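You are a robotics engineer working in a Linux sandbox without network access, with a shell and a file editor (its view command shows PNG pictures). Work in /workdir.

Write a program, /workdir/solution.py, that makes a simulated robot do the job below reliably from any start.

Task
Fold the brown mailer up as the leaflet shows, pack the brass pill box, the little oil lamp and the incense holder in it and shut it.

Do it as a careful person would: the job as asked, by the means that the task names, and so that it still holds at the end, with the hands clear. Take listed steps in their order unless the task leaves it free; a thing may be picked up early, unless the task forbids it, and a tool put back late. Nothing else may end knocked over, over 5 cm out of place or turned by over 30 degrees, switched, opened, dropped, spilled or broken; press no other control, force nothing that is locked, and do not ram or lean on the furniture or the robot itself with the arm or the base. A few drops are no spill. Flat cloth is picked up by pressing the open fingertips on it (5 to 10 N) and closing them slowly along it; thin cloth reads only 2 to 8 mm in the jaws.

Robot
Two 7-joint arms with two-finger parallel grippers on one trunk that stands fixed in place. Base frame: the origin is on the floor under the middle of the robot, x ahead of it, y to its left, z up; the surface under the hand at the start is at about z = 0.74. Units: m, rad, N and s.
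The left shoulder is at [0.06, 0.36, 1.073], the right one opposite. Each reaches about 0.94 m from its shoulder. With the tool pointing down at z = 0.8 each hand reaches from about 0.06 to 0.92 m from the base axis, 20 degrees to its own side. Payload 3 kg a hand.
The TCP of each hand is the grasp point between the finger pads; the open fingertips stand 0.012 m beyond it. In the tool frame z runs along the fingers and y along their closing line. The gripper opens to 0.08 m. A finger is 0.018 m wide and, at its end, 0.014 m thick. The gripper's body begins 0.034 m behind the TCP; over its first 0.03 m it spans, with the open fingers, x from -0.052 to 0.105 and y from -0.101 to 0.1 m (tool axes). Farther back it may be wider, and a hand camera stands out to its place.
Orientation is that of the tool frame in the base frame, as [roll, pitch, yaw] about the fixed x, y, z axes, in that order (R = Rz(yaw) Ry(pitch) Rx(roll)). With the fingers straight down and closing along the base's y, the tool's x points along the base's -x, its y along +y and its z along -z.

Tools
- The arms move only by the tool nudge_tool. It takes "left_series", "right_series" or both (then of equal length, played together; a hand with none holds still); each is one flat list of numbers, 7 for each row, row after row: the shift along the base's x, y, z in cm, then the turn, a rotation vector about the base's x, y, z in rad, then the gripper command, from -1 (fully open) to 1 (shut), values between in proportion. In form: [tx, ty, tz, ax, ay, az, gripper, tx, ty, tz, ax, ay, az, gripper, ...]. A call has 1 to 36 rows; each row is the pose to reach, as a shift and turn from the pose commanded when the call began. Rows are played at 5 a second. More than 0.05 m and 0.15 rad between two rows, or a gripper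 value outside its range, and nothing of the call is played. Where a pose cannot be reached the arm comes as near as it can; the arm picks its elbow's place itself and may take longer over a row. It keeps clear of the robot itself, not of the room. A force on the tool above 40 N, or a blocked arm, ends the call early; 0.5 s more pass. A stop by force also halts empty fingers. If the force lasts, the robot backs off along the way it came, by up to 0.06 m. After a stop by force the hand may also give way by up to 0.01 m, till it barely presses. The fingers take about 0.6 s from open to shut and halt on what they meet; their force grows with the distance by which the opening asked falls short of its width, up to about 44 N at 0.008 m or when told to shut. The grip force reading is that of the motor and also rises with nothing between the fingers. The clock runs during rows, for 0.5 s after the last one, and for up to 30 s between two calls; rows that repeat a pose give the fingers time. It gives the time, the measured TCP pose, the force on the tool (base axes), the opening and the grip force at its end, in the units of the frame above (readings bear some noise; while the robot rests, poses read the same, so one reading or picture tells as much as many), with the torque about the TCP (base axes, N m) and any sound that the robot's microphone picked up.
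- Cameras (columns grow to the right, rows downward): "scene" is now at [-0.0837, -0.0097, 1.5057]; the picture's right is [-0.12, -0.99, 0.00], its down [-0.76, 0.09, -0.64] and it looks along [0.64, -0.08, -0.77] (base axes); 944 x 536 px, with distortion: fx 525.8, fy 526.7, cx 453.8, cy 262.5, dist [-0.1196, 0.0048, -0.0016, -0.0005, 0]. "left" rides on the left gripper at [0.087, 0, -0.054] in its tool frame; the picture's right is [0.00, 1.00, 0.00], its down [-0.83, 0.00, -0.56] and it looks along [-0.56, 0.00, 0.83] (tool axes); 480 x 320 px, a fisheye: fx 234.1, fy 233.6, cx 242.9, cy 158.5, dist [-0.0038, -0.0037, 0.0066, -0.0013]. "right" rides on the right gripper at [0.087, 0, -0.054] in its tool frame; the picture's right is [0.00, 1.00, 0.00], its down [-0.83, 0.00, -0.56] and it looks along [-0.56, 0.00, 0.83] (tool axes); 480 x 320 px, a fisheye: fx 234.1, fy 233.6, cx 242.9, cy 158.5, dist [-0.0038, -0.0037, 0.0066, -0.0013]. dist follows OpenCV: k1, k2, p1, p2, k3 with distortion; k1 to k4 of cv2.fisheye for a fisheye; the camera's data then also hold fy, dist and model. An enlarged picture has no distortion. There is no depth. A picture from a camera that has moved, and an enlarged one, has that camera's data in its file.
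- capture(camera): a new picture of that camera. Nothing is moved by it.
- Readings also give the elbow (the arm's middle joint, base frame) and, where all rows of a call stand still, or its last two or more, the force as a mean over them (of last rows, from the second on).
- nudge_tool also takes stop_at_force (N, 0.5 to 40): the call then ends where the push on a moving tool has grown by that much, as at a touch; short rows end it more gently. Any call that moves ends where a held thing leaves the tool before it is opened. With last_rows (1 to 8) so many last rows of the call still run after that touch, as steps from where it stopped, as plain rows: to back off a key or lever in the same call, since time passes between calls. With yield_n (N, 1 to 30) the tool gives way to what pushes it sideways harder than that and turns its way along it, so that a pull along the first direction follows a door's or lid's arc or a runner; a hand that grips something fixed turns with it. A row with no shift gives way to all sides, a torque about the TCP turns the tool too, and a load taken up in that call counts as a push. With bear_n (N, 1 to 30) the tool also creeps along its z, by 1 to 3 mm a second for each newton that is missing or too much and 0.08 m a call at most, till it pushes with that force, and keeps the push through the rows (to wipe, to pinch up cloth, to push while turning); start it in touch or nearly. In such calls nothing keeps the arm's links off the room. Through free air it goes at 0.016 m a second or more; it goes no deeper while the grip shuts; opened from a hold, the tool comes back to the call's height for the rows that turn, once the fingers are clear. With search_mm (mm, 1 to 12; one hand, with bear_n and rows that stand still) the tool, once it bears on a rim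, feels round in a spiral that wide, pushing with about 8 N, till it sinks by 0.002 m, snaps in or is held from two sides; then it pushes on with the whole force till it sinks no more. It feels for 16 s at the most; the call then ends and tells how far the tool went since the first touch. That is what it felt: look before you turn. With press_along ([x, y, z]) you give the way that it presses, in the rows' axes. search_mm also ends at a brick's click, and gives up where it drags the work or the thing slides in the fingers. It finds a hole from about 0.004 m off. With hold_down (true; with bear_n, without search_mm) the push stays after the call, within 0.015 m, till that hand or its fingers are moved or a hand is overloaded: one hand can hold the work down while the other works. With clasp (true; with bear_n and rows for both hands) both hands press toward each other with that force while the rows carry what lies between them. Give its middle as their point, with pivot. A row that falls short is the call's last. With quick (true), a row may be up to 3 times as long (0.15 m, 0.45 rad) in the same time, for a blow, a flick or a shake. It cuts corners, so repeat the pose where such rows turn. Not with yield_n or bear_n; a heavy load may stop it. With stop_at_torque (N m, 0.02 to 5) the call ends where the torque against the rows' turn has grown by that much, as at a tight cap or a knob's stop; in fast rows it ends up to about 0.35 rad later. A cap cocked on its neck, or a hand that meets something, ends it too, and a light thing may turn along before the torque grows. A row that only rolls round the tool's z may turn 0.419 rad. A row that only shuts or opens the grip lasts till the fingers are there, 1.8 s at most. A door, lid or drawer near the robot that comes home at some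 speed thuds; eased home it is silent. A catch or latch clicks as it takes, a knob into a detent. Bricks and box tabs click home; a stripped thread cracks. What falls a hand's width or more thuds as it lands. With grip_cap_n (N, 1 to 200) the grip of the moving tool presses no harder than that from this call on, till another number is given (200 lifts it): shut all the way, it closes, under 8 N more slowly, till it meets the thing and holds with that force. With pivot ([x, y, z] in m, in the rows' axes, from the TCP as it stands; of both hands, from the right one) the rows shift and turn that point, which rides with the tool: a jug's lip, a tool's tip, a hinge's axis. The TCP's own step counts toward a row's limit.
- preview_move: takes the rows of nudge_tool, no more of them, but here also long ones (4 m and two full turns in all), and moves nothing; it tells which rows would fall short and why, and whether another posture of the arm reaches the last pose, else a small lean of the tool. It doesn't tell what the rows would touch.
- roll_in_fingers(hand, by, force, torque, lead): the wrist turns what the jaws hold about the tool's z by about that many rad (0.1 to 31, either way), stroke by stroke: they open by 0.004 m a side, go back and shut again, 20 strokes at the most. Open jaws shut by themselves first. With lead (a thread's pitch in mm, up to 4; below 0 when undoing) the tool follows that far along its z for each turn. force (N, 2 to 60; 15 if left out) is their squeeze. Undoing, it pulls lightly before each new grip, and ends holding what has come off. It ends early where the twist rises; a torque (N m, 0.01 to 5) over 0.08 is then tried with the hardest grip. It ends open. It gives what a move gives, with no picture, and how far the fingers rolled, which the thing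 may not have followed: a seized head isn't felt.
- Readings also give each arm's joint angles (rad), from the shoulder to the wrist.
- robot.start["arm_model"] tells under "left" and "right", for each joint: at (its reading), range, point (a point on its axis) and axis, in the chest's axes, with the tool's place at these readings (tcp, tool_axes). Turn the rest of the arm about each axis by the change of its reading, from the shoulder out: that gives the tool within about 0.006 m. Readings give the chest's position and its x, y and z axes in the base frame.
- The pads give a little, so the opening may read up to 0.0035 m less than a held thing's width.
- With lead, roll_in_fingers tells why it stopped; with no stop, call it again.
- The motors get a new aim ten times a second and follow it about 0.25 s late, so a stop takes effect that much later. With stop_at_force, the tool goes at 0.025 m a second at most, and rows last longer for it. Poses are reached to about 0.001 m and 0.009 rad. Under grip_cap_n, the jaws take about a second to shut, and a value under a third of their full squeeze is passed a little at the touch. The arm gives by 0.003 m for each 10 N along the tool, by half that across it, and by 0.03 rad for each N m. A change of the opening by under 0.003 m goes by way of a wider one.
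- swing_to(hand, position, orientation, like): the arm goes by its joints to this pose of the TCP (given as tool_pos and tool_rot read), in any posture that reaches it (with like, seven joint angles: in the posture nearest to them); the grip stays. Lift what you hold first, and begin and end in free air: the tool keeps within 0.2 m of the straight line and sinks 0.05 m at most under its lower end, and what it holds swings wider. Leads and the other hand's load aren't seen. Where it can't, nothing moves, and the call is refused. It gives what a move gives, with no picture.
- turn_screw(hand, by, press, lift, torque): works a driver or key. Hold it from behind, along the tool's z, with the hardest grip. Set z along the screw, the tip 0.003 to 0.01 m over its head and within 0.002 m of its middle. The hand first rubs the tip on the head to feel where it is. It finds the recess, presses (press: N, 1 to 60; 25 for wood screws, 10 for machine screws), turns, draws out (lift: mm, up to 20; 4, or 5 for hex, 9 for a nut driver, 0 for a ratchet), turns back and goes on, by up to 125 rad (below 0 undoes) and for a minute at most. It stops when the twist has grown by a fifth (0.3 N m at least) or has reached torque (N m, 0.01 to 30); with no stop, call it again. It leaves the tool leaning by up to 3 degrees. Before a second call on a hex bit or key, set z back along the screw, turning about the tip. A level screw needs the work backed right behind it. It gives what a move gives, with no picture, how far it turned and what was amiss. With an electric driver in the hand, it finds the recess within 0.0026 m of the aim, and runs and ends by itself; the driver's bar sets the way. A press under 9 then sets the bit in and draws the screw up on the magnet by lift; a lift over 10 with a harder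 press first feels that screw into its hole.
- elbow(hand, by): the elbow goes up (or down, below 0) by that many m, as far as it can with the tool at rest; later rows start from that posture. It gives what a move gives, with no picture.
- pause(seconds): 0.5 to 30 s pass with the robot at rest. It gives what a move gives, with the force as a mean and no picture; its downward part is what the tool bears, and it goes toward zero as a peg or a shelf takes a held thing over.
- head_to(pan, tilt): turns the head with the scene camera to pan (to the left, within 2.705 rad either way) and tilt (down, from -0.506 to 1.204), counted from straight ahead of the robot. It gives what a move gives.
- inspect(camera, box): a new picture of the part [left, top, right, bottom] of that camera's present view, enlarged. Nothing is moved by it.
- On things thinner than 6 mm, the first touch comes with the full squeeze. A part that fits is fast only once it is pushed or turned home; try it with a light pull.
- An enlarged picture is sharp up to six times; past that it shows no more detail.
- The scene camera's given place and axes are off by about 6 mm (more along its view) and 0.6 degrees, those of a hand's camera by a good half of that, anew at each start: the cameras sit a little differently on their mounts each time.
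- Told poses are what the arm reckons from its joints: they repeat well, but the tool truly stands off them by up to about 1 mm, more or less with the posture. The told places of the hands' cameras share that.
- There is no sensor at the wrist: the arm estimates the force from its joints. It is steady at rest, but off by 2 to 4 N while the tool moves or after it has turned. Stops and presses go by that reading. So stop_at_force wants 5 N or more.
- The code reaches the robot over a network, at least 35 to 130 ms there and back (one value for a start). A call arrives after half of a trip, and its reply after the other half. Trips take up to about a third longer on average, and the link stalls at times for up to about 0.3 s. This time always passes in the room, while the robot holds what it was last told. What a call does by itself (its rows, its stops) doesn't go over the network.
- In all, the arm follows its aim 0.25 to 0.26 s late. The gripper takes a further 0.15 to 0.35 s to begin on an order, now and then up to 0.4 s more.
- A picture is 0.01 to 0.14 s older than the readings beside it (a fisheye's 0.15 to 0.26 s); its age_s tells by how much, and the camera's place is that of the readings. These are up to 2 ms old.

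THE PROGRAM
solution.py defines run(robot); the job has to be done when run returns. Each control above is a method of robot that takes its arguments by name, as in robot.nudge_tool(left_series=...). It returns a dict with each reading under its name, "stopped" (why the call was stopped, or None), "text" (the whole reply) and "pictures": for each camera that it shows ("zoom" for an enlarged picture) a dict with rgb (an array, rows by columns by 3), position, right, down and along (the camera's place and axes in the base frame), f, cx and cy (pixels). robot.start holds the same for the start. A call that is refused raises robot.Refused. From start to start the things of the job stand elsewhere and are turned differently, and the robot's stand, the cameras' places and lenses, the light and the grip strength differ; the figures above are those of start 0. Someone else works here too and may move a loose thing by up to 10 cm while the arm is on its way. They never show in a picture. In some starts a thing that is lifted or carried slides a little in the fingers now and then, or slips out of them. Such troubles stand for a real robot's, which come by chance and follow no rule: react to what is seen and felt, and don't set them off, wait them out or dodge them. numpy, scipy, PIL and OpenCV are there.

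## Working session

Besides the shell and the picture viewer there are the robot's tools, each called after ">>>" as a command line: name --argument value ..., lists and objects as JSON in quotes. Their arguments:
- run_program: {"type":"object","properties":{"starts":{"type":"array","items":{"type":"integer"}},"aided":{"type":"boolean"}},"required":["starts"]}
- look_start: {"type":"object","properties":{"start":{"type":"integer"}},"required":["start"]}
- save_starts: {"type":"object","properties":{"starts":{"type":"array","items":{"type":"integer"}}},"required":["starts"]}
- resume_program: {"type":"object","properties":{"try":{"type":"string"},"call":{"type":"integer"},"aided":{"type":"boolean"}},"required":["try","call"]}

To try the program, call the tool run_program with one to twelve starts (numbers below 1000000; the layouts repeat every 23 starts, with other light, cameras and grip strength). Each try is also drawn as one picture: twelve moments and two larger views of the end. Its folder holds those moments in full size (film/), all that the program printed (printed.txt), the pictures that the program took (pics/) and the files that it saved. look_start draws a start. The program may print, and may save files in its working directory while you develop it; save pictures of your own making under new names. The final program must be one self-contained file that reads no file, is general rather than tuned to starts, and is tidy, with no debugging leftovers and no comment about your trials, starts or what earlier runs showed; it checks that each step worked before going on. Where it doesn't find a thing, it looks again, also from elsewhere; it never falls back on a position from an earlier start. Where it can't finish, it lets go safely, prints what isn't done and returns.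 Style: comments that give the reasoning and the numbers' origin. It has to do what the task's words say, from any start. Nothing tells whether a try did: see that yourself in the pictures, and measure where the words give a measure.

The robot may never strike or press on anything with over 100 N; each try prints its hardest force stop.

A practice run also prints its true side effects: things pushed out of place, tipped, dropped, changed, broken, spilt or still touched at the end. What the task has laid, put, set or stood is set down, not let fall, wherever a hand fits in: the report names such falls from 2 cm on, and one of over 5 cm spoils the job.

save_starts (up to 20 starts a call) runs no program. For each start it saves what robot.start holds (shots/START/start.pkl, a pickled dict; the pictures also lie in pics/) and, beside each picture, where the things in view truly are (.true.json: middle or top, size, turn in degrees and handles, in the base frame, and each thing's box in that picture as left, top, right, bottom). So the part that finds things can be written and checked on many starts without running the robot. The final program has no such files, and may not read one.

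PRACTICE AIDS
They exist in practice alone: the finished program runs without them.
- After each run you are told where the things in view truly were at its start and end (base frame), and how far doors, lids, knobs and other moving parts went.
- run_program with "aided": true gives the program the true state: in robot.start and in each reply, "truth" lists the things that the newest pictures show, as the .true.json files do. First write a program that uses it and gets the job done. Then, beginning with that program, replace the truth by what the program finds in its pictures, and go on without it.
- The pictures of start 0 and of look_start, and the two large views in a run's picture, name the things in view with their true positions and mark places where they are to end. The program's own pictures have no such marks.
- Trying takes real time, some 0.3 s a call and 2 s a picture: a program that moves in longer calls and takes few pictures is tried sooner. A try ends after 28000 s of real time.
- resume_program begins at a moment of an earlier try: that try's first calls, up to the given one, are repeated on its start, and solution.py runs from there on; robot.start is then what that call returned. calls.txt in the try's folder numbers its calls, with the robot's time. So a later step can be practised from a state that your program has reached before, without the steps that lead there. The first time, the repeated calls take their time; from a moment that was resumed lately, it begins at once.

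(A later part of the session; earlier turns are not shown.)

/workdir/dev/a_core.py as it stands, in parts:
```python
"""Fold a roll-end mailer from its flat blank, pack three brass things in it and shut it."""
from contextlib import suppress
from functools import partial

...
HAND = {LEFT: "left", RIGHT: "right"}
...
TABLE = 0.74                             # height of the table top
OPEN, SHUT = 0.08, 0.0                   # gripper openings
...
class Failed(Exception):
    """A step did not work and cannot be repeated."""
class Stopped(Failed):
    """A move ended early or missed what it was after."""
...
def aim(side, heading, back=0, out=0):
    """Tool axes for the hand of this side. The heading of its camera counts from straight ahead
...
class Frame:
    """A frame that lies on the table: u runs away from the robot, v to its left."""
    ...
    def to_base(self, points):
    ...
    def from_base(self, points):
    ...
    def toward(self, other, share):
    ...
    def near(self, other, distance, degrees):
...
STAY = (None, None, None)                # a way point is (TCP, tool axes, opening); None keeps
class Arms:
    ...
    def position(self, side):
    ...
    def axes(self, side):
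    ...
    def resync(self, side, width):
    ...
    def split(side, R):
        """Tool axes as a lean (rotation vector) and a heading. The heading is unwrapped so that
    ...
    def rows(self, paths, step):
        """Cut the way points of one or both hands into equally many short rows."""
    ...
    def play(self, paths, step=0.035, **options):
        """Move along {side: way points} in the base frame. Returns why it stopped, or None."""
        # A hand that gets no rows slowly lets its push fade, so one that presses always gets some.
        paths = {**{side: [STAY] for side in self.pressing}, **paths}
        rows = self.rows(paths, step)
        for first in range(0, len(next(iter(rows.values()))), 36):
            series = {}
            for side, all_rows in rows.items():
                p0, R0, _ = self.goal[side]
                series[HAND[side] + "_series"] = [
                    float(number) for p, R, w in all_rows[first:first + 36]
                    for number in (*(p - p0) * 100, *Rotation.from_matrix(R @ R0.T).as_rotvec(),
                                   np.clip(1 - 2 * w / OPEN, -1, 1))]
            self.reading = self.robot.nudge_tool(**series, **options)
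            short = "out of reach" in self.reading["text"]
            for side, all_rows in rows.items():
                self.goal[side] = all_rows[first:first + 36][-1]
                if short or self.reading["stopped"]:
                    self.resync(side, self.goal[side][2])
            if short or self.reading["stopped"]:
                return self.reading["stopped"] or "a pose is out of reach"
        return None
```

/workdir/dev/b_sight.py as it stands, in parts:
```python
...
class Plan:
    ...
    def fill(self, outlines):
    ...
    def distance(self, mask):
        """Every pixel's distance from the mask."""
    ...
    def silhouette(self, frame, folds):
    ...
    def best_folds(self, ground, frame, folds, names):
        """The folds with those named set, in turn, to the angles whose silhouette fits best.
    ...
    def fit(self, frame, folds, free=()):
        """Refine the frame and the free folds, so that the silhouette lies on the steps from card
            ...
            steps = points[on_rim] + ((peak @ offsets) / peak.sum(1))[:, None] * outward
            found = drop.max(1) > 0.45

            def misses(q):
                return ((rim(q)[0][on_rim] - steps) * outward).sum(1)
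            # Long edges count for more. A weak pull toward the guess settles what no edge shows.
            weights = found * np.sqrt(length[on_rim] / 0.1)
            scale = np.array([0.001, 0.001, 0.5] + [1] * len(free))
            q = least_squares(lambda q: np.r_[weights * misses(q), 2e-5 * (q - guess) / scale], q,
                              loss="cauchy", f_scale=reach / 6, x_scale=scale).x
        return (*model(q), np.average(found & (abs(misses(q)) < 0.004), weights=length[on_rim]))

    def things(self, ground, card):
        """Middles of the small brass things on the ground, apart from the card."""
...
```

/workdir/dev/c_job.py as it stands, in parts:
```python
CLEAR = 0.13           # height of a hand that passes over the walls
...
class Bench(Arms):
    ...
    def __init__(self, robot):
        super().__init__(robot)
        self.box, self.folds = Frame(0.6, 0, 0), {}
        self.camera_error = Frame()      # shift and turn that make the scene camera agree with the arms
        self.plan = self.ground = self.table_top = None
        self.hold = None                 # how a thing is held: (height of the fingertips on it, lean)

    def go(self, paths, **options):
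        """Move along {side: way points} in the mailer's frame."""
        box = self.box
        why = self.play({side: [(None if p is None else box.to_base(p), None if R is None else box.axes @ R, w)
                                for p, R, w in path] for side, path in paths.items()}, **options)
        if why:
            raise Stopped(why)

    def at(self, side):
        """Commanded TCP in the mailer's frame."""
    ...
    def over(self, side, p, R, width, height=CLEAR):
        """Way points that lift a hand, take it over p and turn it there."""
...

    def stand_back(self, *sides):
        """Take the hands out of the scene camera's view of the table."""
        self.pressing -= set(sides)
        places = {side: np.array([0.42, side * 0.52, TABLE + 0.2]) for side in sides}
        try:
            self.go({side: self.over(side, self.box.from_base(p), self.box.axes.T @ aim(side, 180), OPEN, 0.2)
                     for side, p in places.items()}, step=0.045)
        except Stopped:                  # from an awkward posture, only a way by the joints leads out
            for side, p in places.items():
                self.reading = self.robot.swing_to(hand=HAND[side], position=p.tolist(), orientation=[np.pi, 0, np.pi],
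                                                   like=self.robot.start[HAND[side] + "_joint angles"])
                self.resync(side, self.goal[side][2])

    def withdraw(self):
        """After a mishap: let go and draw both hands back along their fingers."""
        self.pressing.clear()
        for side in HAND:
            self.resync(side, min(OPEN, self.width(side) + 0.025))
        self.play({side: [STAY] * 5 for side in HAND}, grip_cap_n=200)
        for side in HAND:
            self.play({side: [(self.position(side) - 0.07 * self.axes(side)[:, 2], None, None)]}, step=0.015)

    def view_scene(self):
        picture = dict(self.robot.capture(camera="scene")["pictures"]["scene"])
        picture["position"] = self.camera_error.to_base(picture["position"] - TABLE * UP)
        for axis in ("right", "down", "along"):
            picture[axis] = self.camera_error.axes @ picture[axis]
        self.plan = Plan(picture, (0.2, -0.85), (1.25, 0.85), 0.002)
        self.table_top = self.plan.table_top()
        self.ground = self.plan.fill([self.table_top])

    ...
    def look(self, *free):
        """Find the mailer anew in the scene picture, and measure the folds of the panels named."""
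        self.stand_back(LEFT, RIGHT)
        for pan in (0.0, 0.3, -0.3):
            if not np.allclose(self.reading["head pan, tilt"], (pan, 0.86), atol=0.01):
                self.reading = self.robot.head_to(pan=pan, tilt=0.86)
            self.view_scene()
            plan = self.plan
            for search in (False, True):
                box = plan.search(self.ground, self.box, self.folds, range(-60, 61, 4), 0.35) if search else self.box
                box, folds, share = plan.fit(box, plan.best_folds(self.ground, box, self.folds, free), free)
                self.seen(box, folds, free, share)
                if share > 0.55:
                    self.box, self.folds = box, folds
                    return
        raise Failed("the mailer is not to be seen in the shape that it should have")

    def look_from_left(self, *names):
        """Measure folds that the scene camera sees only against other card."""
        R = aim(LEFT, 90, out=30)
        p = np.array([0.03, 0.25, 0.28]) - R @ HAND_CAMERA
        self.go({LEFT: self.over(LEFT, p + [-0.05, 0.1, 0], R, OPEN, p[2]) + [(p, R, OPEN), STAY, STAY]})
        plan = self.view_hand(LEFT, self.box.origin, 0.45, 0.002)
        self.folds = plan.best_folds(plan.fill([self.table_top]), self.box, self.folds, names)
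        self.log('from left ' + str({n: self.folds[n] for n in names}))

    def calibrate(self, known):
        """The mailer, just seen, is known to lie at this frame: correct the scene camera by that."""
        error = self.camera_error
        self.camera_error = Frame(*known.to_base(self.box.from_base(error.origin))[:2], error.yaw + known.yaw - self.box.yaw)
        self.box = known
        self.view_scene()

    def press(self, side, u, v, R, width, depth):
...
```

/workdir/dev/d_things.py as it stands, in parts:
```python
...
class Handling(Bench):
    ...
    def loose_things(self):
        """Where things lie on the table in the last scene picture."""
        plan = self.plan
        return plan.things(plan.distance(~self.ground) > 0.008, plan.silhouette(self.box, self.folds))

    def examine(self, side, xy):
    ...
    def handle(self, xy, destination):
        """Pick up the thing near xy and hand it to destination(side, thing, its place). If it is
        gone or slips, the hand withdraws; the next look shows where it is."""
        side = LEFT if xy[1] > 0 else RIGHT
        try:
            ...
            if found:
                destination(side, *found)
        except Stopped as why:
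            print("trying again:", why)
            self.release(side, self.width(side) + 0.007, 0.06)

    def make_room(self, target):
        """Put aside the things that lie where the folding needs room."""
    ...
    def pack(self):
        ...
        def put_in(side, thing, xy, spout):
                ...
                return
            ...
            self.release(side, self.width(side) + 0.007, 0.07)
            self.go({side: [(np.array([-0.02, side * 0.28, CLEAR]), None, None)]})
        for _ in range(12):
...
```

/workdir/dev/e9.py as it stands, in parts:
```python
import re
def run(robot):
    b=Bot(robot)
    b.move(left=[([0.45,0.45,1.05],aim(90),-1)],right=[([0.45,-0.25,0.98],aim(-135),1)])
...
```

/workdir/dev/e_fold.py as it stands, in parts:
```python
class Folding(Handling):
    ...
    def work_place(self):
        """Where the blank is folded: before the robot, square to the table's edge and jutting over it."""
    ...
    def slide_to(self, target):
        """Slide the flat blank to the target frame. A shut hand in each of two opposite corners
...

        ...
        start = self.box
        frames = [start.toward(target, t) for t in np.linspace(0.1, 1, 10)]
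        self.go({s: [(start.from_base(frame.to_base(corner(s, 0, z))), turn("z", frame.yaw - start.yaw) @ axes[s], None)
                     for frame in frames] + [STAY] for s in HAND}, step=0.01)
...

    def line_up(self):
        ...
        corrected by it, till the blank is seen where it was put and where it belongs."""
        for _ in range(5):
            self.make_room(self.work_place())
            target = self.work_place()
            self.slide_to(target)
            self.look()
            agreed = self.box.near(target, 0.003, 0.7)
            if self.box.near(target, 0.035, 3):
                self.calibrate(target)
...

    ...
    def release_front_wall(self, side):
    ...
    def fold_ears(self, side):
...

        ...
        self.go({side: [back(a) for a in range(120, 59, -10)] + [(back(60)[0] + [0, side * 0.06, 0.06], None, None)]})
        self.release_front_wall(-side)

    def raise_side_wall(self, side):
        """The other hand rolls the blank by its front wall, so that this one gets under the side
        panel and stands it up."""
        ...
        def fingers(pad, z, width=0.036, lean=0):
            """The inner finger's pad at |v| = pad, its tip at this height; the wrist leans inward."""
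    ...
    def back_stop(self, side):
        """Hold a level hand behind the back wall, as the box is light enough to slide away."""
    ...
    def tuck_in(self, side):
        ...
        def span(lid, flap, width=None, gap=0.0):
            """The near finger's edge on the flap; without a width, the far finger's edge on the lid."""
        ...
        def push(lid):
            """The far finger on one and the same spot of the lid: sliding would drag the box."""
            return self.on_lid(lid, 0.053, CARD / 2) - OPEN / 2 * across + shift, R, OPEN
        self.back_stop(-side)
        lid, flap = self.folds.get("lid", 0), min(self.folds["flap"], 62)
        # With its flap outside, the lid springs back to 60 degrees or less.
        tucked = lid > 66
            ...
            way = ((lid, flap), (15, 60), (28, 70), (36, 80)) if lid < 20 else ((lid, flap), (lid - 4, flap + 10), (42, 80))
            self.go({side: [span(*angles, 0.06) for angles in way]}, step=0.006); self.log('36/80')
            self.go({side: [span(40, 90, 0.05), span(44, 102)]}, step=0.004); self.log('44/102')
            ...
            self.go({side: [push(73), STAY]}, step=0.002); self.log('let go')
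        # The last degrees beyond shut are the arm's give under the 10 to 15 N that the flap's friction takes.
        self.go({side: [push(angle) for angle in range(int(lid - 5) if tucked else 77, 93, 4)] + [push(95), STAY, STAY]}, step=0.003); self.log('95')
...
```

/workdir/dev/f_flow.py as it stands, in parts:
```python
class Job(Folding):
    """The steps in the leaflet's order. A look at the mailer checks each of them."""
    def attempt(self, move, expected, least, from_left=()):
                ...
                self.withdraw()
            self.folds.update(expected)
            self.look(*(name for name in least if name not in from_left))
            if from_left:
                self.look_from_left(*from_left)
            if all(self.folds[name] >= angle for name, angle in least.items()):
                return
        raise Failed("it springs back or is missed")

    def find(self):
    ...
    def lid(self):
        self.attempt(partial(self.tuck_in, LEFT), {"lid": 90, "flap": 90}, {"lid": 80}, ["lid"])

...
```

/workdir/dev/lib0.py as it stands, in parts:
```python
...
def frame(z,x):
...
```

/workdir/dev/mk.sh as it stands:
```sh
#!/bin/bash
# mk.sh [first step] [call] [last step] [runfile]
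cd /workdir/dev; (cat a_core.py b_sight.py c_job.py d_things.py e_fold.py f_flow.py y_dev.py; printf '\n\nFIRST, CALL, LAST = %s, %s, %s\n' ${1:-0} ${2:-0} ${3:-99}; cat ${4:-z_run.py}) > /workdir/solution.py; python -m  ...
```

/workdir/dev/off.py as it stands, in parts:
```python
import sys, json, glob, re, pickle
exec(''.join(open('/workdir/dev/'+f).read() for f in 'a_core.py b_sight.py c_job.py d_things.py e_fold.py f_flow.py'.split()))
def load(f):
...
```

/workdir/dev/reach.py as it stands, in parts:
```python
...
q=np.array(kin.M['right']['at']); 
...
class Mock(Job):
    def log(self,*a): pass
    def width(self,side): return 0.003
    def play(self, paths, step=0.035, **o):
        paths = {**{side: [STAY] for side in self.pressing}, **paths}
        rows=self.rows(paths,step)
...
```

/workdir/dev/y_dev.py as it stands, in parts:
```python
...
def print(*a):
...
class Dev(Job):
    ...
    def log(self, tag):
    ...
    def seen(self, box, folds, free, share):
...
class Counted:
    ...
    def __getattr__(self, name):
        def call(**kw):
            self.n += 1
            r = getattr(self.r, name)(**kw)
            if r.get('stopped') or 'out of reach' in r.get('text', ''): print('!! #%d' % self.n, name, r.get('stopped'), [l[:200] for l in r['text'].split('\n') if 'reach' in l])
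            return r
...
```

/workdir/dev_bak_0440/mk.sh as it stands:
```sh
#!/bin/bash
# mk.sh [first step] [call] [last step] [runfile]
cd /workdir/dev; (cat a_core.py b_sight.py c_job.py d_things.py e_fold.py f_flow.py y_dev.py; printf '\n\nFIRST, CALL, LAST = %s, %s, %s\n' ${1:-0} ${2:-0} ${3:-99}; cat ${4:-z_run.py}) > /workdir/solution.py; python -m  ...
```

View /workdir/pics/m.png

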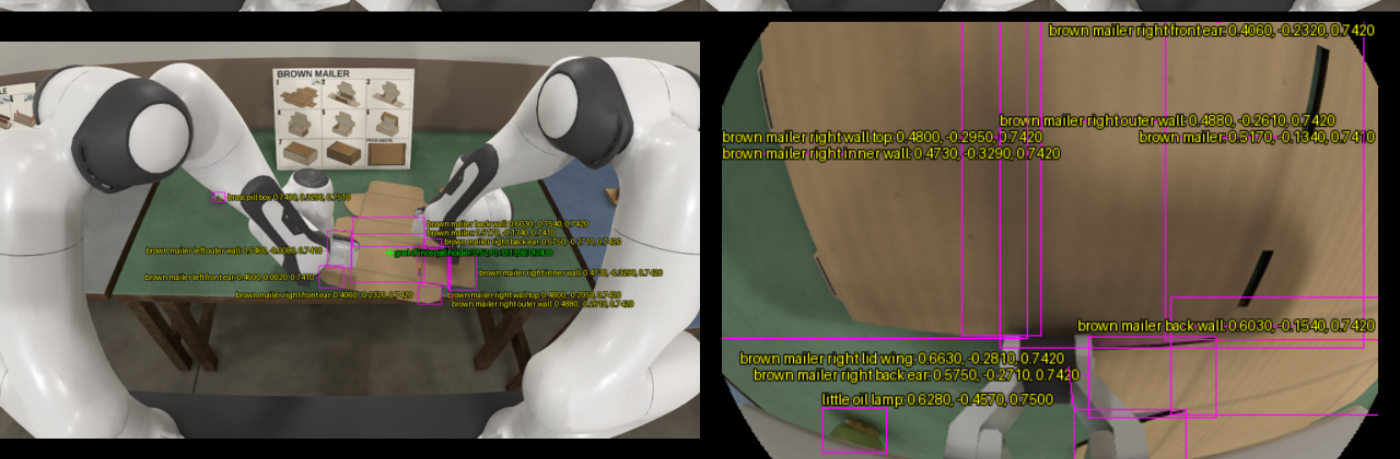

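```bash
cd /workdir/dev; cat > sub.py <<'E'
def sub(f,a,b,n=1):
    s=open(f).read(); assert s.count(a)>=1,(f,a); assert n!=1 or s.count(a)==1,(f,a,s.count(a)); open(f,'w').write(s.replace(a,b))
def between(f,a,b,new):
    s=open(f).read(); i=s.index(a); j=s.index(b,i) if b else len(s); open(f,'w').write(s[:i]+new+s[j:])
E
python - <<'E'
from sub import *
sub('a_core.py','from contextlib import suppress\n','import re\nfrom contextlib import suppress\n')
between('a_core.py','            short = "out of reach"',None,'''            why = self.reading["stopped"] or "out of reach" in self.reading["text"] and "a pose is out of reach"
            last = re.match(r"stopped in row (\\d+)", why or "")
            for side, all_rows in rows.items():
                self.goal[side] = all_rows[first:first + (int(last[1]) if last else 36)][-1]
                if why:
                    self.resync(side, self.goal[side][2])
            if why:
                raise Stopped(why)
''')
sub('a_core.py','''in the base frame. Returns why it stopped, or None."""''','''in the base frame."""''')
between('c_job.py','        why = self.play(','    def at(','''        self.play({side: [(None if p is None else box.to_base(p), None if R is None else box.axes @ R, w)
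                          for p, R, w in path] for side, path in paths.items()}, **options)

''')
between('c_job.py','    def stand_back(','    def view_scene(','''    def stand_back(self, *sides):
        """Take the hands out of the scene camera's view of the table."""
        self.pressing -= set(sides)
        places = {side: np.array([0.42, side * 0.52, TABLE + 0.2]) for side in sides}
        with suppress(Stopped):
            self.go({side: self.over(side, self.box.from_base(p), self.box.axes.T @ aim(side, 180), OPEN, 0.2)
                     for side, p in places.items()}, step=0.045)
        # Over many moves an arm winds its upper joints up and its elbow drifts into the picture.
        for side, p in places.items():
            name = HAND[side] + "_joint angles"
            if abs(self.reading[name][0]) > 1.2 or np.linalg.norm(self.position(side) - p) > 0.02:
                with suppress(self.robot.Refused):
                    self.reading = self.robot.swing_to(hand=HAND[side], position=p.tolist(), orientation=[np.pi, 0, np.pi],
                                                       like=self.robot.start[name])
                    self.resync(side, OPEN)

    def withdraw(self):
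        """After a mishap: let go and draw both hands back along their fingers."""
        self.pressing.clear()
        self.held_at = None
        for side in HAND:
            self.resync(side, min(OPEN, self.width(side) + 0.025))
        with suppress(Stopped):
            self.play({side: [STAY] * 5 for side in HAND}, grip_cap_n=200)
        for side in HAND:
            with suppress(Stopped):
                self.play({side: [(self.position(side) - 0.07 * self.axes(side)[:, 2], None, None)]}, step=0.015)

''')
sub('c_job.py','''        self.hold = None ''','''        self.held_at = None              # the frame in which a hand has left the mailer, if one has
        self.hold = None ''')
sub('c_job.py','''                    self.box, self.folds = box, folds
                    return
''','''                    self.box, self.folds = box, folds
                    held, self.held_at = self.held_at, None
                    if held and box.near(held, 0.008, 2):       # a pinched wall is free only along itself
                        self.calibrate(Frame(held.x, box.y, held.yaw))
                    return
''')
sub('c_job.py','''        self.folds = plan.best_folds(plan.fill([self.table_top]), self.box, self.folds, names)
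''','''        box = plan.fit(self.box, self.folds)[0]         # takes up this camera's own error
        self.folds = plan.best_folds(plan.fill([self.table_top]), box, self.folds, names)
''')
# calibrating needs no new picture: turn the old one
sub('c_job.py','''        self.box = known
        self.view_scene()
''','''        self.box = known
        self.view_scene(); self.seen(known, {}, (), 9)
''')
sub('b_sight.py','''            q = least_squares(lambda q: np.r_[weights * misses(q), 2e-5 * (q - guess) / scale], q,
                              loss="cauchy", f_scale=reach / 6, x_scale=scale).x''','''            q = least_squares(lambda q: np.r_[weights * misses(q), 2e-5 * (q - guess) / scale], q,
                              loss="cauchy", f_scale=reach / 6, x_scale=scale).x
            q[3:] = np.clip(q[3:], guess[3:] - 12, guess[3:] + 12)''')
# slide
sub('e_fold.py','''        frames = [start.toward(target, t) for t in np.linspace(0.1, 1, 10)]
''','''        # The last turn is pushed by way of the side panels, whose long lever leaves the least play.
        beyond = Frame(target.x, target.y, target.yaw + front * 3)
        frames = [start.toward(beyond, t) for t in np.linspace(0.1, 1, 10)] + [beyond.toward(target, 0.5), target]
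''')
sub('e_fold.py','''        for _ in range(5):
            self.make_room(self.work_place())
            target = self.work_place()
            self.slide_to(target)
            self.look()
            agreed = self.box.near(target, 0.003, 0.7)
''','''        for _ in range(7):
            self.make_room(self.work_place())
            target = self.work_place()
            try:
                self.slide_to(target)
            except Stopped as why:
                print("trying again:", why)
                self.withdraw()
                self.look()
                continue
            self.look()
            agreed = self.box.near(target, 0.004, 1.5)
''')
sub('e_fold.py','''        self.release_front_wall(-side)

    def raise_side_wall''','''        self.release_front_wall(-side)
        self.held_at = self.box

    def raise_side_wall''')
sub('e_fold.py','''        self.release_front_wall(-side)

    def lock_side_wall''','''        self.release_front_wall(-side)
        self.held_at = self.box

    def lock_side_wall''')
between('e_fold.py','''            self.go({side: [span(*angles, 0.06) for angles in way]}''','''        # The last degrees''','''            lead([span(*angles, 0.06) for angles in way], 0.006); self.log('36/80')
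            lead([span(40, 90, 0.05), span(44, 102)], 0.004); self.log('44/102')
            lead([span(48, 113), span(51, 121), span(58, 121), span(66, 117), span(72, 113)], 0.003); self.log('72/113')
            lead([push(73)], 0.002); self.log('let go')
''')
sub('e_fold.py','''        self.back_stop(-side)
        lid, flap = self.folds.get("lid", 0), min(self.folds["flap"], 62)
''','''
        def lead(path, step):
            """The robot takes the soft card for a held thing, and stops when it seems to leave."""
            for point in path:
                for tries_left in (2, 1, 0):
                    try:
                        self.go({side: [point]}, step=step)
                        break
                    except Stopped as why:
                        if "left the tool" not in str(why) or not tries_left:
                            raise
        self.back_stop(-side)
        lid, flap = self.folds.get("lid", 0), min(self.folds["flap"], 62)
''')
between('f_flow.py','            self.folds.update(expected)\n','        raise Failed("it springs','''            self.folds.update(expected)
            self.look(*least)
            if from_left:
                self.folds.update({name: expected[name] for name in from_left})
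                self.look_from_left(*from_left)
            if all(self.folds[name] >= angle for name, angle in least.items()):
                return self.folds.update(expected)      # the creases repeat better than the pictures measure
''')
sub('f_flow.py','{"lid": 80}','{"lid": 75}')
# things
sub('d_things.py','''        return plan.things(plan.distance(~self.ground) > 0.008, plan.silhouette(self.box, self.folds))
''','''        places = plan.things(plan.distance(~self.ground) > 0.008, plan.silhouette(self.box, self.folds))
        return [p for p in places if sum(np.linalg.norm(p - q) < 0.03 for q in self.empty) < 2]
''')
sub('d_things.py','''                destination(side, *found)
''','''                destination(side, *found)
            else:
                self.empty.append(xy)
''')
sub('c_job.py','''        self.hold = None ''','''        self.empty = []                  # places where a close look has found no thing
        self.hold = None ''')
sub('d_things.py','[(np.array([-0.02, side * 0.28, CLEAR]), None, None)]','[(np.array([-0.02, side * 0.28, CLEAR]), aim(side, 180), None)]')
sub('y_dev.py','''            r = getattr(self.r, name)(**kw)
''','''            try: r = getattr(self.r, name)(**kw)
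            except self.Refused as e: print('!! refused #%d' % self.n, name, str(e)[:200]); raise
            if name == 'swing_to': print('swing', kw['hand'], np.round(r[kw['hand'] + '_joint angles'], 1).tolist(), '%.1f' % r['time'])
''')
E
grep -n "self.play(" *.py | grep -v "^c_test\|^e[0-9]\|^lib"; python reach.py 0.444 0.245 | tail -3; ./mk.sh
cat > summ.py <<'E'
import sys,glob,re
for run in sorted(glob.glob('/workdir/runs/%s_start*'%sys.argv[1]),key=lambda r:int(r.split('start')[-1])):
    L=open(run+'/log.txt').read().split('\n'); out=[];step=''
    for l in L:
        if l.startswith('=='): step=l[3:]
        if l.startswith(('!!','FAILED','trying')): print('   ',step,'|',l[:150])
    errs=[list(map(float,l.split()[5].split(','))) for l in L if l.startswith('seen') and ' err ' in l]
    print(run.split('/')[-1],'END' if any(l.startswith('end') for l in L) else 'FAIL','slides',sum(l.startswith('z [') for l in L),'swings',sum(l.startswith('swing') for l in L),'pinches',sum(l.startswith('pinch') for l in L),'tucks',sum(l.startswith('backstop') for l in L),'last',[l.split()[1] for l in L if l.startswith('seen')][-1],'err',errs[-4:-3])
E
```

```text
c_job.py:23:        self.play({side: [(None if p is None else box.to_base(p), None if R is None else box.axes @ R, w)
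c_job.py:58:            self.play({side: [STAY] * 5 for side in HAND}, grip_cap_n=200)
c_job.py:61:                self.play({side: [(self.position(side) - 0.07 * self.axes(side)[:, 2], None, None)]}, step=0.015)
wrist distance at q4 3.037 0.212
wrist distance at q4 0.467 0.719Traceback (most recent call last):
  File "/workdir/dev/reach.py", line 29, in <module>
    do(j.fold_front_wall); do(j.fold_back_wall); do(lambda:(j.fold_ears(LEFT),j.fold_ears(RIGHT)))
    ~~^^^^^^^^^^^^^^^^^^^
  File "/workdir/dev/reach.py", line 28, in do
    j.stand_back(LEFT,RIGHT); f(*a); j.stand_back(LEFT,RIGHT); j.folds.update({k.replace('_',' '):v for k,v in folds.items()})
    ~~~~~~~~~~~~^^^^^^^^^^^^
  File "<string>", line 441, in stand_back
AttributeError: 'Rb' object has no attribute 'Refused'
```

```bash
cd /workdir/dev; python - <<'E'
from sub import *
sub('reach.py',"    def width(self,side): return 0.003\n","    def width(self,side): return 0.003\n    def position(self,side): return self.goal[side][0] if side in self.goal else Job.position(self,side)\n")
E
python reach.py 0.444 0.245 | tail -2; ./mk.sh
```

```text
wrist distance at q4 0.467 0.719
   left 0.239 0.315 row 7 of 15 ['fold_ears:891'] [0.377 0.29  0.895]
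```

>>> run_program --starts '[1,2,7,9,12,13,14,15,16,19,20,22]' --aided true

```text
start 1: the program ran to its end; ended at 175 s after 88 calls; force stops 2, the hardest at 40 N; side effects: none; picture: runs/056_start1/film.png
truly, at the start (base frame, m): brown mailer middle [0.517, -0.133, 0.741], turned -103.0 degrees; brass pill box middle [0.74, 0.131, 0.751], turned -74.0 degrees; brown mailer inside top [0.521, -0.134, 0.743], turned -103.0 degrees; little oil lamp middle [0.628, -0.457, 0.75], turned -168.0 degrees; incense holder middle [0.757, -0.34, 0.751], turned -7.0 degrees; brown mailer left wall top middle [0.553, 0.027, 0.741], turned to 0.0 degrees (shut 90.0, open 0.0); brown mailer left outer wall middle [0.546, -0.007, 0.741], turned to -0.0 degrees (shut 90.0, open 0.0); brown mailer left inner wall middle [0.561, 0.061, 0.741], turned to 0.0 degrees (shut 90.0, open 0.0); brown mailer left front ear middle [0.459, 0.003, 0.741], turned to -0.0 degrees (shut 90.0, open 0.0); brown mailer right inner wall middle [0.473, -0.328, 0.741], turned to 0.0 degrees (shut 90.0, open 0.0); brown mailer left back ear middle [0.628, -0.035, 0.741], turned to 0.0 degrees (shut 90.0, open 0.0); brown mailer right wall top middle [0.481, -0.294, 0.741], turned to 0.0 degrees (shut 90.0, open 0.0); brown mailer right back ear middle [0.575, -0.269, 0.741], turned to 0.0 degrees (shut 90.0, open 0.0); brown mailer right outer wall middle [0.489, -0.26, 0.741], turned to -0.0 degrees (shut 90.0, open 0.0); brown mailer front wall middle [0.431, -0.114, 0.741], turned to 0.0 degrees (shut 90.0, open 0.0); brown mailer right lid wing middle [0.663, -0.279, 0.741], turned to 0.0 degrees (shut 90.0, open 0.0)
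truly, at the end (base frame, m): brown mailer middle [0.49, 0.001, 0.742], turned -90.0 degrees; brass pill box middle [0.74, 0.329, 0.751], turned -75.0 degrees; brown mailer inside top [0.494, 0.001, 0.743], turned -90.0 degrees; little oil lamp middle [0.628, -0.457, 0.75], turned -168.0 degrees; incense holder middle [0.757, -0.34, 0.751], turned -7.0 degrees; brown mailer left inner wall middle [0.49, 0.2, 0.749], turned to 0.1 degrees (shut 90.0, open 0.0); brown mailer right inner wall middle [0.49, -0.198, 0.742], turned to 0.4 degrees (shut 90.0, open 0.0); brown mailer left wall top middle [0.49, 0.166, 0.746], turned to -0.1 degrees (shut 90.0, open 0.0); brown mailer right wall top middle [0.49, -0.164, 0.742], turned to 0.2 degrees (shut 90.0, open 0.0); lantern column middle [0.612, -0.88, 0.8], turned -90.0 degrees; brown mailer left outer wall middle [0.49, 0.131, 0.744], turned to 4.2 degrees (shut 90.0, open 0.0); brown mailer right outer wall middle [0.49, -0.129, 0.742], turned to 0.0 degrees (shut 90.0, open 0.0); brown mailer left front ear middle [0.403, 0.118, 0.753], turned to 26.6 degrees (shut 90.0, open 0.0); brown mailer right front ear middle [0.403, -0.119, 0.742], turned to 1.3 degrees (shut 90.0, open 0.0)
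truly, parts that move: brown mailer left wall top turns from 90 (shut) to 0 (open) degrees: 0 at the start, -0.1 to 1 on the way, -0.1 at the end; brown mailer left outer wall turns from 90 (shut) to 0 (open) degrees: -0 at the start, -0.2 to 4.9 on the way, 4.2 at the end; brown mailer left inner wall turns from 90 (shut) to 0 (open) degrees: 0 at the start, 0 to 1.1 on the way, 0.1 at the end; brown mailer left front ear turns from 90 (shut) to 0 (open) degrees: -0 at the start, -0.2 to 56.7 on the way, 26.6 at the end; brown mailer right inner wall turns from 90 (shut) to 0 (open) degrees: 0 at the start, -0.1 to 2 on the way, 0.4 at the end; brown mailer left back ear turns from 90 (shut) to 0 (open) degrees: 0 at the start, 0 to 55.3 on the way, 25.5 at the end; brown mailer right wall top turns from 90 (shut) to 0 (open) degrees: 0 at the start, -0.2 to 2.4 on the way, 0.2 at the end; brown mailer right back ear turns from 90 (shut) to 0 (open) degrees: 0 at the start, 0 to 1.3 on the way, 1 at the end
FAILED lining up the blank the blank does not lie at the table's edge

start 2: the program ran to its end; ended at 891 s after 332 calls; force stops 1, the hardest at 46 N; side effects: none; picture: runs/056_start2/film.png
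truly, at the start (base frame, m): brown mailer middle [0.559, 0.051, 0.741], turned -92.0 degrees; brass pill box middle [0.521, 0.329, 0.751], turned 59.0 degrees; brown mailer inside top [0.563, 0.051, 0.743], turned -92.0 degrees; little oil lamp middle [0.717, -0.139, 0.75], turned -138.0 degrees; incense holder middle [0.607, -0.264, 0.751], turned -165.0 degrees; brown mailer right inner wall middle [0.553, -0.148, 0.741], turned to 0.0 degrees (shut 90.0, open 0.0); brown mailer left back ear middle [0.649, 0.169, 0.741], turned to 0.0 degrees (shut 90.0, open 0.0); brown mailer left wall top middle [0.563, 0.216, 0.741], turned to 0.0 degrees (shut 90.0, open 0.0); brown mailer left inner wall middle [0.564, 0.25, 0.741], turned to 0.0 degrees (shut 90.0, open 0.0); brown mailer left outer wall middle [0.562, 0.181, 0.741], turned to -0.0 degrees (shut 90.0, open 0.0); brown mailer right wall top middle [0.554, -0.113, 0.741], turned to 0.0 degrees (shut 90.0, open 0.0); brown mailer left lid wing middle [0.736, 0.157, 0.741], turned to 0.0 degrees (shut 90.0, open 0.0); brown mailer right outer wall middle [0.555, -0.079, 0.741], turned to -0.0 degrees (shut 90.0, open 0.0); brown mailer left front ear middle [0.475, 0.174, 0.741], turned to -0.0 degrees (shut 90.0, open 0.0); brown mailer right back ear middle [0.642, -0.071, 0.741], turned to 0.0 degrees (shut 90.0, open 0.0); brown mailer back wall middle [0.647, 0.049, 0.741], turned to -0.0 degrees (shut 90.0, open 0.0)
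truly, at the end (base frame, m): brown mailer left wall top middle [0.468, 0.098, 0.805], turned to 88.9 degrees (shut 90.0, open 0.0); brown mailer left lid wing middle [0.468, 0.089, 0.782], turned to 92.6 degrees (shut 90.0, open 0.0); brown mailer left outer wall middle [0.469, 0.101, 0.773], turned to 89.6 degrees (shut 90.0, open 0.0); brown mailer left inner wall middle [0.468, 0.094, 0.774], turned to 90.4 degrees (shut 90.0, open 0.0); brown mailer lid middle [0.465, 0.003, 0.805], turned to 88.0 degrees (shut 90.0, open 0.0); brown mailer back wall middle [0.521, 0.001, 0.773], turned to 91.2 degrees (shut 90.0, open 0.0); brown mailer tuck flap middle [0.411, 0.005, 0.778], turned to 91.3 degrees (shut 90.0, open 0.0); brown mailer front wall middle [0.407, 0.005, 0.773], turned to 87.1 degrees (shut 90.0, open 0.0); lantern column middle [0.612, -0.73, 0.8], turned -90.0 degrees; brown mailer right wall top middle [0.462, -0.092, 0.805], turned to 88.0 degrees (shut 90.0, open 0.0); brown mailer right lid wing middle [0.462, -0.083, 0.782], turned to 92.2 degrees (shut 90.0, open 0.0); brown mailer right inner wall middle [0.462, -0.088, 0.774], turned to 91.3 degrees (shut 90.0, open 0.0); brown mailer right outer wall middle [0.462, -0.096, 0.773], turned to 89.6 degrees (shut 90.0, open 0.0); brown mailer right front ear middle [0.429, -0.091, 0.773], turned to 89.5 degrees (shut 90.0, open 0.0); lantern column middle [0.612, -0.78, 0.8], turned -90.0 degrees; lantern column middle [0.612, -0.83, 0.8], turned -90.0 degrees
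truly, parts that move: brown mailer right inner wall turns from 90 (shut) to 0 (open) degrees: 0 at the start, 0 to 110.1 on the way, 91.3 at the end; brown mailer left back ear turns from 90 (shut) to 0 (open) degrees: 0 at the start, -2.2 to 127.7 on the way, 89.5 at the end; brown mailer left wall top turns from 90 (shut) to 0 (open) degrees: 0 at the start, -0.5 to 98.9 on the way, 88.9 at the end; brown mailer left inner wall turns from 90 (shut) to 0 (open) degrees: 0 at the start, 0 to 111.1 on the way, 90.4 at the end; brown mailer left outer wall turns from 90 (shut) to 0 (open) degrees: -0 at the start, -0 to 90.4 on the way, 89.6 at the end; brown mailer right wall top turns from 90 (shut) to 0 (open) degrees: 0 at the start, -0.1 to 99.2 on the way, 88 at the end; brown mailer left lid wing turns from 90 (shut) to 0 (open) degrees: 0 at the start, 0 to 156.5 on the way, 92.6 at the end; brown mailer right outer wall turns from 90 (shut) to 0 (open) degrees: -0 at the start, -0 to 90.4 on the way, 89.6 at the end
done

start 7: the program ran to its end; ended at 779 s after 281 calls; force stops 0; side effects: none; picture: runs/056_start7/film.png
truly, at the start (base frame, m): brown mailer middle [0.472, -0.102, 0.741], turned -98.0 degrees; brass pill box middle [0.478, 0.19, 0.751], turned 78.0 degrees; brown mailer inside top [0.476, -0.103, 0.743], turned -98.0 degrees; little oil lamp middle [0.499, -0.505, 0.75], turned -98.0 degrees; incense holder middle [0.653, -0.318, 0.751], turned 59.0 degrees; brown mailer left outer wall middle [0.49, 0.026, 0.741], turned to -0.0 degrees (shut 90.0, open 0.0); brown mailer left back ear middle [0.575, 0.004, 0.741], turned to 0.0 degrees (shut 90.0, open 0.0); brown mailer left wall top middle [0.495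, 0.061, 0.741], turned to 0.0 degrees (shut 90.0, open 0.0); brown mailer left inner wall middle [0.5, 0.095, 0.741], turned to 0.0 degrees (shut 90.0, open 0.0); brown mailer left front ear middle [0.403, 0.029, 0.741], turned to -0.0 degrees (shut 90.0, open 0.0); brown mailer back wall middle [0.559, -0.115, 0.741], turned to -0.0 degrees (shut 90.0, open 0.0); brown mailer left lid wing middle [0.66, -0.018, 0.741], turned to 0.0 degrees (shut 90.0, open 0.0); brown mailer front wall middle [0.385, -0.09, 0.741], turned to 0.0 degrees (shut 90.0, open 0.0); brown mailer lid middle [0.645, -0.127, 0.741], turned to -0.0 degrees (shut 90.0, open 0.0); brown mailer right inner wall middle [0.444, -0.3, 0.741], turned to 0.0 degrees (shut 90.0, open 0.0); brown mailer right wall top middle [0.449, -0.266, 0.741], turned to 0.0 degrees (shut 90.0, open 0.0)
truly, at the end (base frame, m): brown mailer left wall top middle [0.442, 0.098, 0.805], turned to 86.7 degrees (shut 90.0, open 0.0); brown mailer left lid wing middle [0.442, 0.088, 0.779], turned to 93.0 degrees (shut 90.0, open 0.0); brown mailer left outer wall middle [0.442, 0.101, 0.773], turned to 89.6 degrees (shut 90.0, open 0.0); brown mailer left inner wall middle [0.441, 0.094, 0.774], turned to 92.6 degrees (shut 90.0, open 0.0); brown mailer lid middle [0.442, 0.002, 0.802], turned to 91.3 degrees (shut 90.0, open 0.0); brown mailer back wall middle [0.497, 0.002, 0.773], turned to 91.1 degrees (shut 90.0, open 0.0); brown mailer front wall middle [0.384, 0.002, 0.773], turned to 89.1 degrees (shut 90.0, open 0.0); brown mailer right wall top middle [0.441, -0.093, 0.805], turned to 88.0 degrees (shut 90.0, open 0.0); brown mailer right inner wall middle [0.441, -0.089, 0.774], turned to 91.3 degrees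 (shut 90.0, open 0.0); brown mailer right outer wall middle [0.441, -0.096, 0.773], turned to 89.6 degrees (shut 90.0, open 0.0)
truly, parts that move: brown mailer left outer wall turns from 90 (shut) to 0 (open) degrees: -0 at the start, -0 to 90.4 on the way, 89.6 at the end; brown mailer left back ear turns from 90 (shut) to 0 (open) degrees: 0 at the start, -1.9 to 127.8 on the way, 89.5 at the end; brown mailer left wall top turns from 90 (shut) to 0 (open) degrees: 0 at the start, -0.6 to 99.1 on the way, 86.7 at the end; brown mailer left inner wall turns from 90 (shut) to 0 (open) degrees: 0 at the start, 0 to 115.8 on the way, 92.6 at the end; brown mailer left front ear turns from 90 (shut) to 0 (open) degrees: -0 at the start, -27.9 to 138 on the way, 89.5 at the end; brown mailer back wall turns from 90 (shut) to 0 (open) degrees: -0 at the start, -0 to 94.4 on the way, 91.1 at the end; brown mailer left lid wing turns from 90 (shut) to 0 (open) degrees: 0 at the start, 0 to 157.5 on the way, 93 at the end; brown mailer front wall turns from 90 (shut) to 0 (open) degrees: 0 at the start, 0 to 147.1 on the way, 89.1 at the end
done

start 9: the program ran to its end; ended at 813 s after 290 calls; force stops 0; side effects: none; picture: runs/056_start9/film.png
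truly, at the start (base frame, m): brown mailer middle [0.574, 0.016, 0.741], turned -95.0 degrees; brass pill box middle [0.748, 0.362, 0.751], turned 105.0 degrees; brown mailer inside top [0.578, 0.016, 0.743], turned -95.0 degrees; little oil lamp middle [0.58, -0.299, 0.75], turned 128.0 degrees; incense holder middle [0.791, -0.204, 0.751], turned 92.0 degrees; brown mailer right inner wall middle [0.557, -0.182, 0.741], turned to 0.0 degrees (shut 90.0, open 0.0); brown mailer left inner wall middle [0.592, 0.215, 0.741], turned to 0.0 degrees (shut 90.0, open 0.0); brown mailer right wall top middle [0.56, -0.148, 0.741], turned to 0.0 degrees (shut 90.0, open 0.0); brown mailer left wall top middle [0.589, 0.181, 0.741], turned to 0.0 degrees (shut 90.0, open 0.0); brown mailer right back ear middle [0.65, -0.111, 0.741], turned to 0.0 degrees (shut 90.0, open 0.0); brown mailer right outer wall middle [0.563, -0.113, 0.741], turned to -0.0 degrees (shut 90.0, open 0.0); brown mailer left outer wall middle [0.586, 0.146, 0.741], turned to -0.0 degrees (shut 90.0, open 0.0); brown mailer left back ear middle [0.671, 0.128, 0.741], turned to 0.0 degrees (shut 90.0, open 0.0); brown mailer right lid wing middle [0.739, -0.109, 0.741], turned to 0.0 degrees (shut 90.0, open 0.0); brown mailer left front ear middle [0.498, 0.143, 0.741], turned to -0.0 degrees (shut 90.0, open 0.0); brown mailer right front ear middle [0.477, -0.096, 0.741], turned to -0.0 degrees (shut 90.0, open 0.0)
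truly, at the end (base frame, m): brown mailer left wall top middle [0.531, 0.096, 0.805], turned to 85.7 degrees (shut 90.0, open 0.0); brown mailer left lid wing middle [0.532, 0.087, 0.78], turned to 92.0 degrees (shut 90.0, open 0.0); brown mailer left outer wall middle [0.531, 0.099, 0.773], turned to 89.6 degrees (shut 90.0, open 0.0); brown mailer left inner wall middle [0.531, 0.092, 0.774], turned to 93.6 degrees (shut 90.0, open 0.0); brown mailer lid middle [0.53, 0.001, 0.803], turned to 90.2 degrees (shut 90.0, open 0.0); brown mailer back wall middle [0.585, 0.0, 0.773], turned to 91.2 degrees (shut 90.0, open 0.0); brown mailer tuck flap middle [0.476, 0.002, 0.774], turned to 89.4 degrees (shut 90.0, open 0.0); brown mailer front wall middle [0.472, 0.002, 0.773], turned to 88.9 degrees (shut 90.0, open 0.0); brown mailer right wall top middle [0.528, -0.094, 0.805], turned to 86.1 degrees (shut 90.0, open 0.0); brown mailer right inner wall middle [0.528, -0.091, 0.774], turned to 93.3 degrees (shut 90.0, open 0.0); brown mailer right outer wall middle [0.528, -0.098, 0.773], turned to 89.6 degrees (shut 90.0, open 0.0); lantern column middle [0.662, -0.83, 0.8], turned -90.0 degrees
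truly, parts that move: brown mailer right inner wall turns from 90 (shut) to 0 (open) degrees: 0 at the start, 0 to 112.4 on the way, 93.3 at the end; brown mailer left inner wall turns from 90 (shut) to 0 (open) degrees: 0 at the start, 0 to 119 on the way, 93.6 at the end; brown mailer right wall top turns from 90 (shut) to 0 (open) degrees: 0 at the start, -0.1 to 99.2 on the way, 86.1 at the end; brown mailer left wall top turns from 90 (shut) to 0 (open) degrees: 0 at the start, -0.5 to 97.8 on the way, 85.7 at the end; brown mailer right back ear turns from 90 (shut) to 0 (open) degrees: 0 at the start, -1.8 to 126.9 on the way, 89.5 at the end; brown mailer right outer wall turns from 90 (shut) to 0 (open) degrees: -0 at the start, -0 to 90.4 on the way, 89.6 at the end; brown mailer left outer wall turns from 90 (shut) to 0 (open) degrees: -0 at the start, -0 to 90.4 on the way, 89.6 at the end; brown mailer left back ear turns from 90 (shut) to 0 (open) degrees: 0 at the start, -1.8 to 129.8 on the way, 89.5 at the end
done

start 12: the program ran to its end; ended at 243 s after 144 calls; force stops 0; side effects: none; picture: runs/056_start12/film.png
truly, at the start (base frame, m): brown mailer middle [0.57, -0.115, 0.741], turned -98.0 degrees; brass pill box middle [0.578, 0.217, 0.751], turned -30.0 degrees; brown mailer inside top [0.574, -0.115, 0.743], turned -98.0 degrees; little oil lamp middle [0.693, -0.393, 0.75], turned -100.0 degrees; incense holder middle [0.606, -0.416, 0.751], turned 167.0 degrees; brown mailer right inner wall middle [0.542, -0.312, 0.741], turned to 0.0 degrees (shut 90.0, open 0.0); brown mailer right wall top middle [0.547, -0.278, 0.741], turned to 0.0 degrees (shut 90.0, open 0.0); brown mailer right front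 ear middle [0.468, -0.222, 0.741], turned to -0.0 degrees (shut 90.0, open 0.0); brown mailer right outer wall middle [0.552, -0.243, 0.741], turned to -0.0 degrees (shut 90.0, open 0.0); brown mailer left outer wall middle [0.588, 0.014, 0.741], turned to -0.0 degrees (shut 90.0, open 0.0); brown mailer left wall top middle [0.592, 0.049, 0.741], turned to 0.0 degrees (shut 90.0, open 0.0); brown mailer left front ear middle [0.5, 0.016, 0.741], turned to -0.0 degrees (shut 90.0, open 0.0); brown mailer left inner wall middle [0.597, 0.083, 0.741], turned to 0.0 degrees (shut 90.0, open 0.0); brown mailer left back ear middle [0.672, -0.008, 0.741], turned to 0.0 degrees (shut 90.0, open 0.0); brown mailer right back ear middle [0.639, -0.245, 0.741], turned to 0.0 degrees (shut 90.0, open 0.0); brown mailer front wall middle [0.483, -0.103, 0.741], turned to 0.0 degrees (shut 90.0, open 0.0)
truly, at the end (base frame, m): brown mailer middle [0.57, -0.115, 0.741], turned -98.0 degrees; brass pill box middle [0.626, 0.331, 0.751], turned -30.0 degrees; brown mailer inside top [0.574, -0.115, 0.743], turned -98.0 degrees; little oil lamp middle [0.693, -0.393, 0.75], turned -100.0 degrees; incense holder middle [0.606, -0.416, 0.751], turned 167.0 degrees; brown mailer right inner wall middle [0.542, -0.312, 0.741], turned to 0.0 degrees (shut 90.0, open 0.0); brown mailer right wall top middle [0.547, -0.278, 0.741], turned to 0.0 degrees (shut 90.0, open 0.0); brown mailer right front ear middle [0.468, -0.222, 0.741], turned to -0.0 degrees (shut 90.0, open 0.0); brown mailer right outer wall middle [0.552, -0.243, 0.741], turned to -0.0 degrees (shut 90.0, open 0.0); brown mailer right back ear middle [0.639, -0.245, 0.741], turned to 0.0 degrees (shut 90.0, open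 0.0)
truly, parts that move: brown mailer right inner wall turns from 90 (shut) to 0 (open) degrees: 0 at the start, 0 to 0 on the way, 0 at the end; brown mailer right wall top turns from 90 (shut) to 0 (open) degrees: 0 at the start, 0 to 0 on the way, 0 at the end; brown mailer right front ear turns from 90 (shut) to 0 (open) degrees: -0 at the start, -0 to -0 on the way, -0 at the end; brown mailer right outer wall turns from 90 (shut) to 0 (open) degrees: -0 at the start, -0 to -0 on the way, -0 at the end; brown mailer left outer wall turns from 90 (shut) to 0 (open) degrees: -0 at the start, -0 to -0 on the way, -0 at the end; brown mailer left wall top turns from 90 (shut) to 0 (open) degrees: 0 at the start, 0 to 0 on the way, 0 at the end; brown mailer left front ear turns from 90 (shut) to 0 (open) degrees: -0 at the start, -0 to -0 on the way, -0 at the end; brown mailer left inner wall turns from 90 (shut) to 0 (open) degrees: 0 at the start, 0 to 0 on the way, 0 at the end
FAILED lining up the blank a thing is still in the way

start 13: the program ran to its end; ended at 772 s after 273 calls; force stops 0; side effects: none; picture: runs/056_start13/film.png
truly, at the start (base frame, m): brown mailer middle [0.525, -0.145, 0.741], turned -93.0 degrees; brass pill box middle [0.611, 0.196, 0.751], turned 147.0 degrees; brown mailer inside top [0.529, -0.146, 0.743], turned -93.0 degrees; little oil lamp middle [0.523, -0.503, 0.75], turned 25.0 degrees; incense holder middle [0.761, -0.39, 0.751], turned -137.0 degrees; brown mailer right inner wall middle [0.516, -0.344, 0.741], turned to 0.0 degrees (shut 90.0, open 0.0); brown mailer left back ear middle [0.617, -0.029, 0.741], turned to 0.0 degrees (shut 90.0, open 0.0); brown mailer left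 inner wall middle [0.534, 0.053, 0.741], turned to 0.0 degrees (shut 90.0, open 0.0); brown mailer right wall top middle [0.518, -0.31, 0.741], turned to 0.0 degrees (shut 90.0, open 0.0); brown mailer left wall top middle [0.532, 0.019, 0.741], turned to 0.0 degrees (shut 90.0, open 0.0); brown mailer left outer wall middle [0.531, -0.016, 0.741], turned to -0.0 degrees (shut 90.0, open 0.0); brown mailer right outer wall middle [0.519, -0.275, 0.741], turned to -0.0 degrees (shut 90.0, open 0.0); brown mailer right front ear middle [0.433, -0.261, 0.741], turned to -0.0 degrees (shut 90.0, open 0.0); brown mailer left lid wing middle [0.704, -0.043, 0.741], turned to 0.0 degrees (shut 90.0, open 0.0); brown mailer right back ear middle [0.606, -0.269, 0.741], turned to 0.0 degrees (shut 90.0, open 0.0); brown mailer left front ear middle [0.444, -0.022, 0.741], turned to -0.0 degrees (shut 90.0, open 0.0)
truly, at the end (base frame, m): brown mailer left wall top middle [0.482, 0.1, 0.805], turned to 89.0 degrees (shut 90.0, open 0.0); brown mailer left lid wing middle [0.483, 0.091, 0.779], turned to 93.5 degrees (shut 90.0, open 0.0); brown mailer left outer wall middle [0.482, 0.104, 0.773], turned to 89.6 degrees (shut 90.0, open 0.0); brown mailer left inner wall middle [0.482, 0.097, 0.774], turned to 90.4 degrees (shut 90.0, open 0.0); brown mailer lid middle [0.483, 0.005, 0.802], turned to 91.2 degrees (shut 90.0, open 0.0); brown mailer back wall middle [0.539, 0.006, 0.773], turned to 91.2 degrees (shut 90.0, open 0.0); brown mailer front wall middle [0.426, 0.004, 0.773], turned to 88.6 degrees (shut 90.0, open 0.0); brown mailer right wall top middle [0.484, -0.09, 0.805], turned to 88.0 degrees (shut 90.0, open 0.0); brown mailer right inner wall middle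 [0.484, -0.086, 0.774], turned to 91.4 degrees (shut 90.0, open 0.0); brown mailer right outer wall middle [0.484, -0.093, 0.773], turned to 89.6 degrees (shut 90.0, open 0.0)
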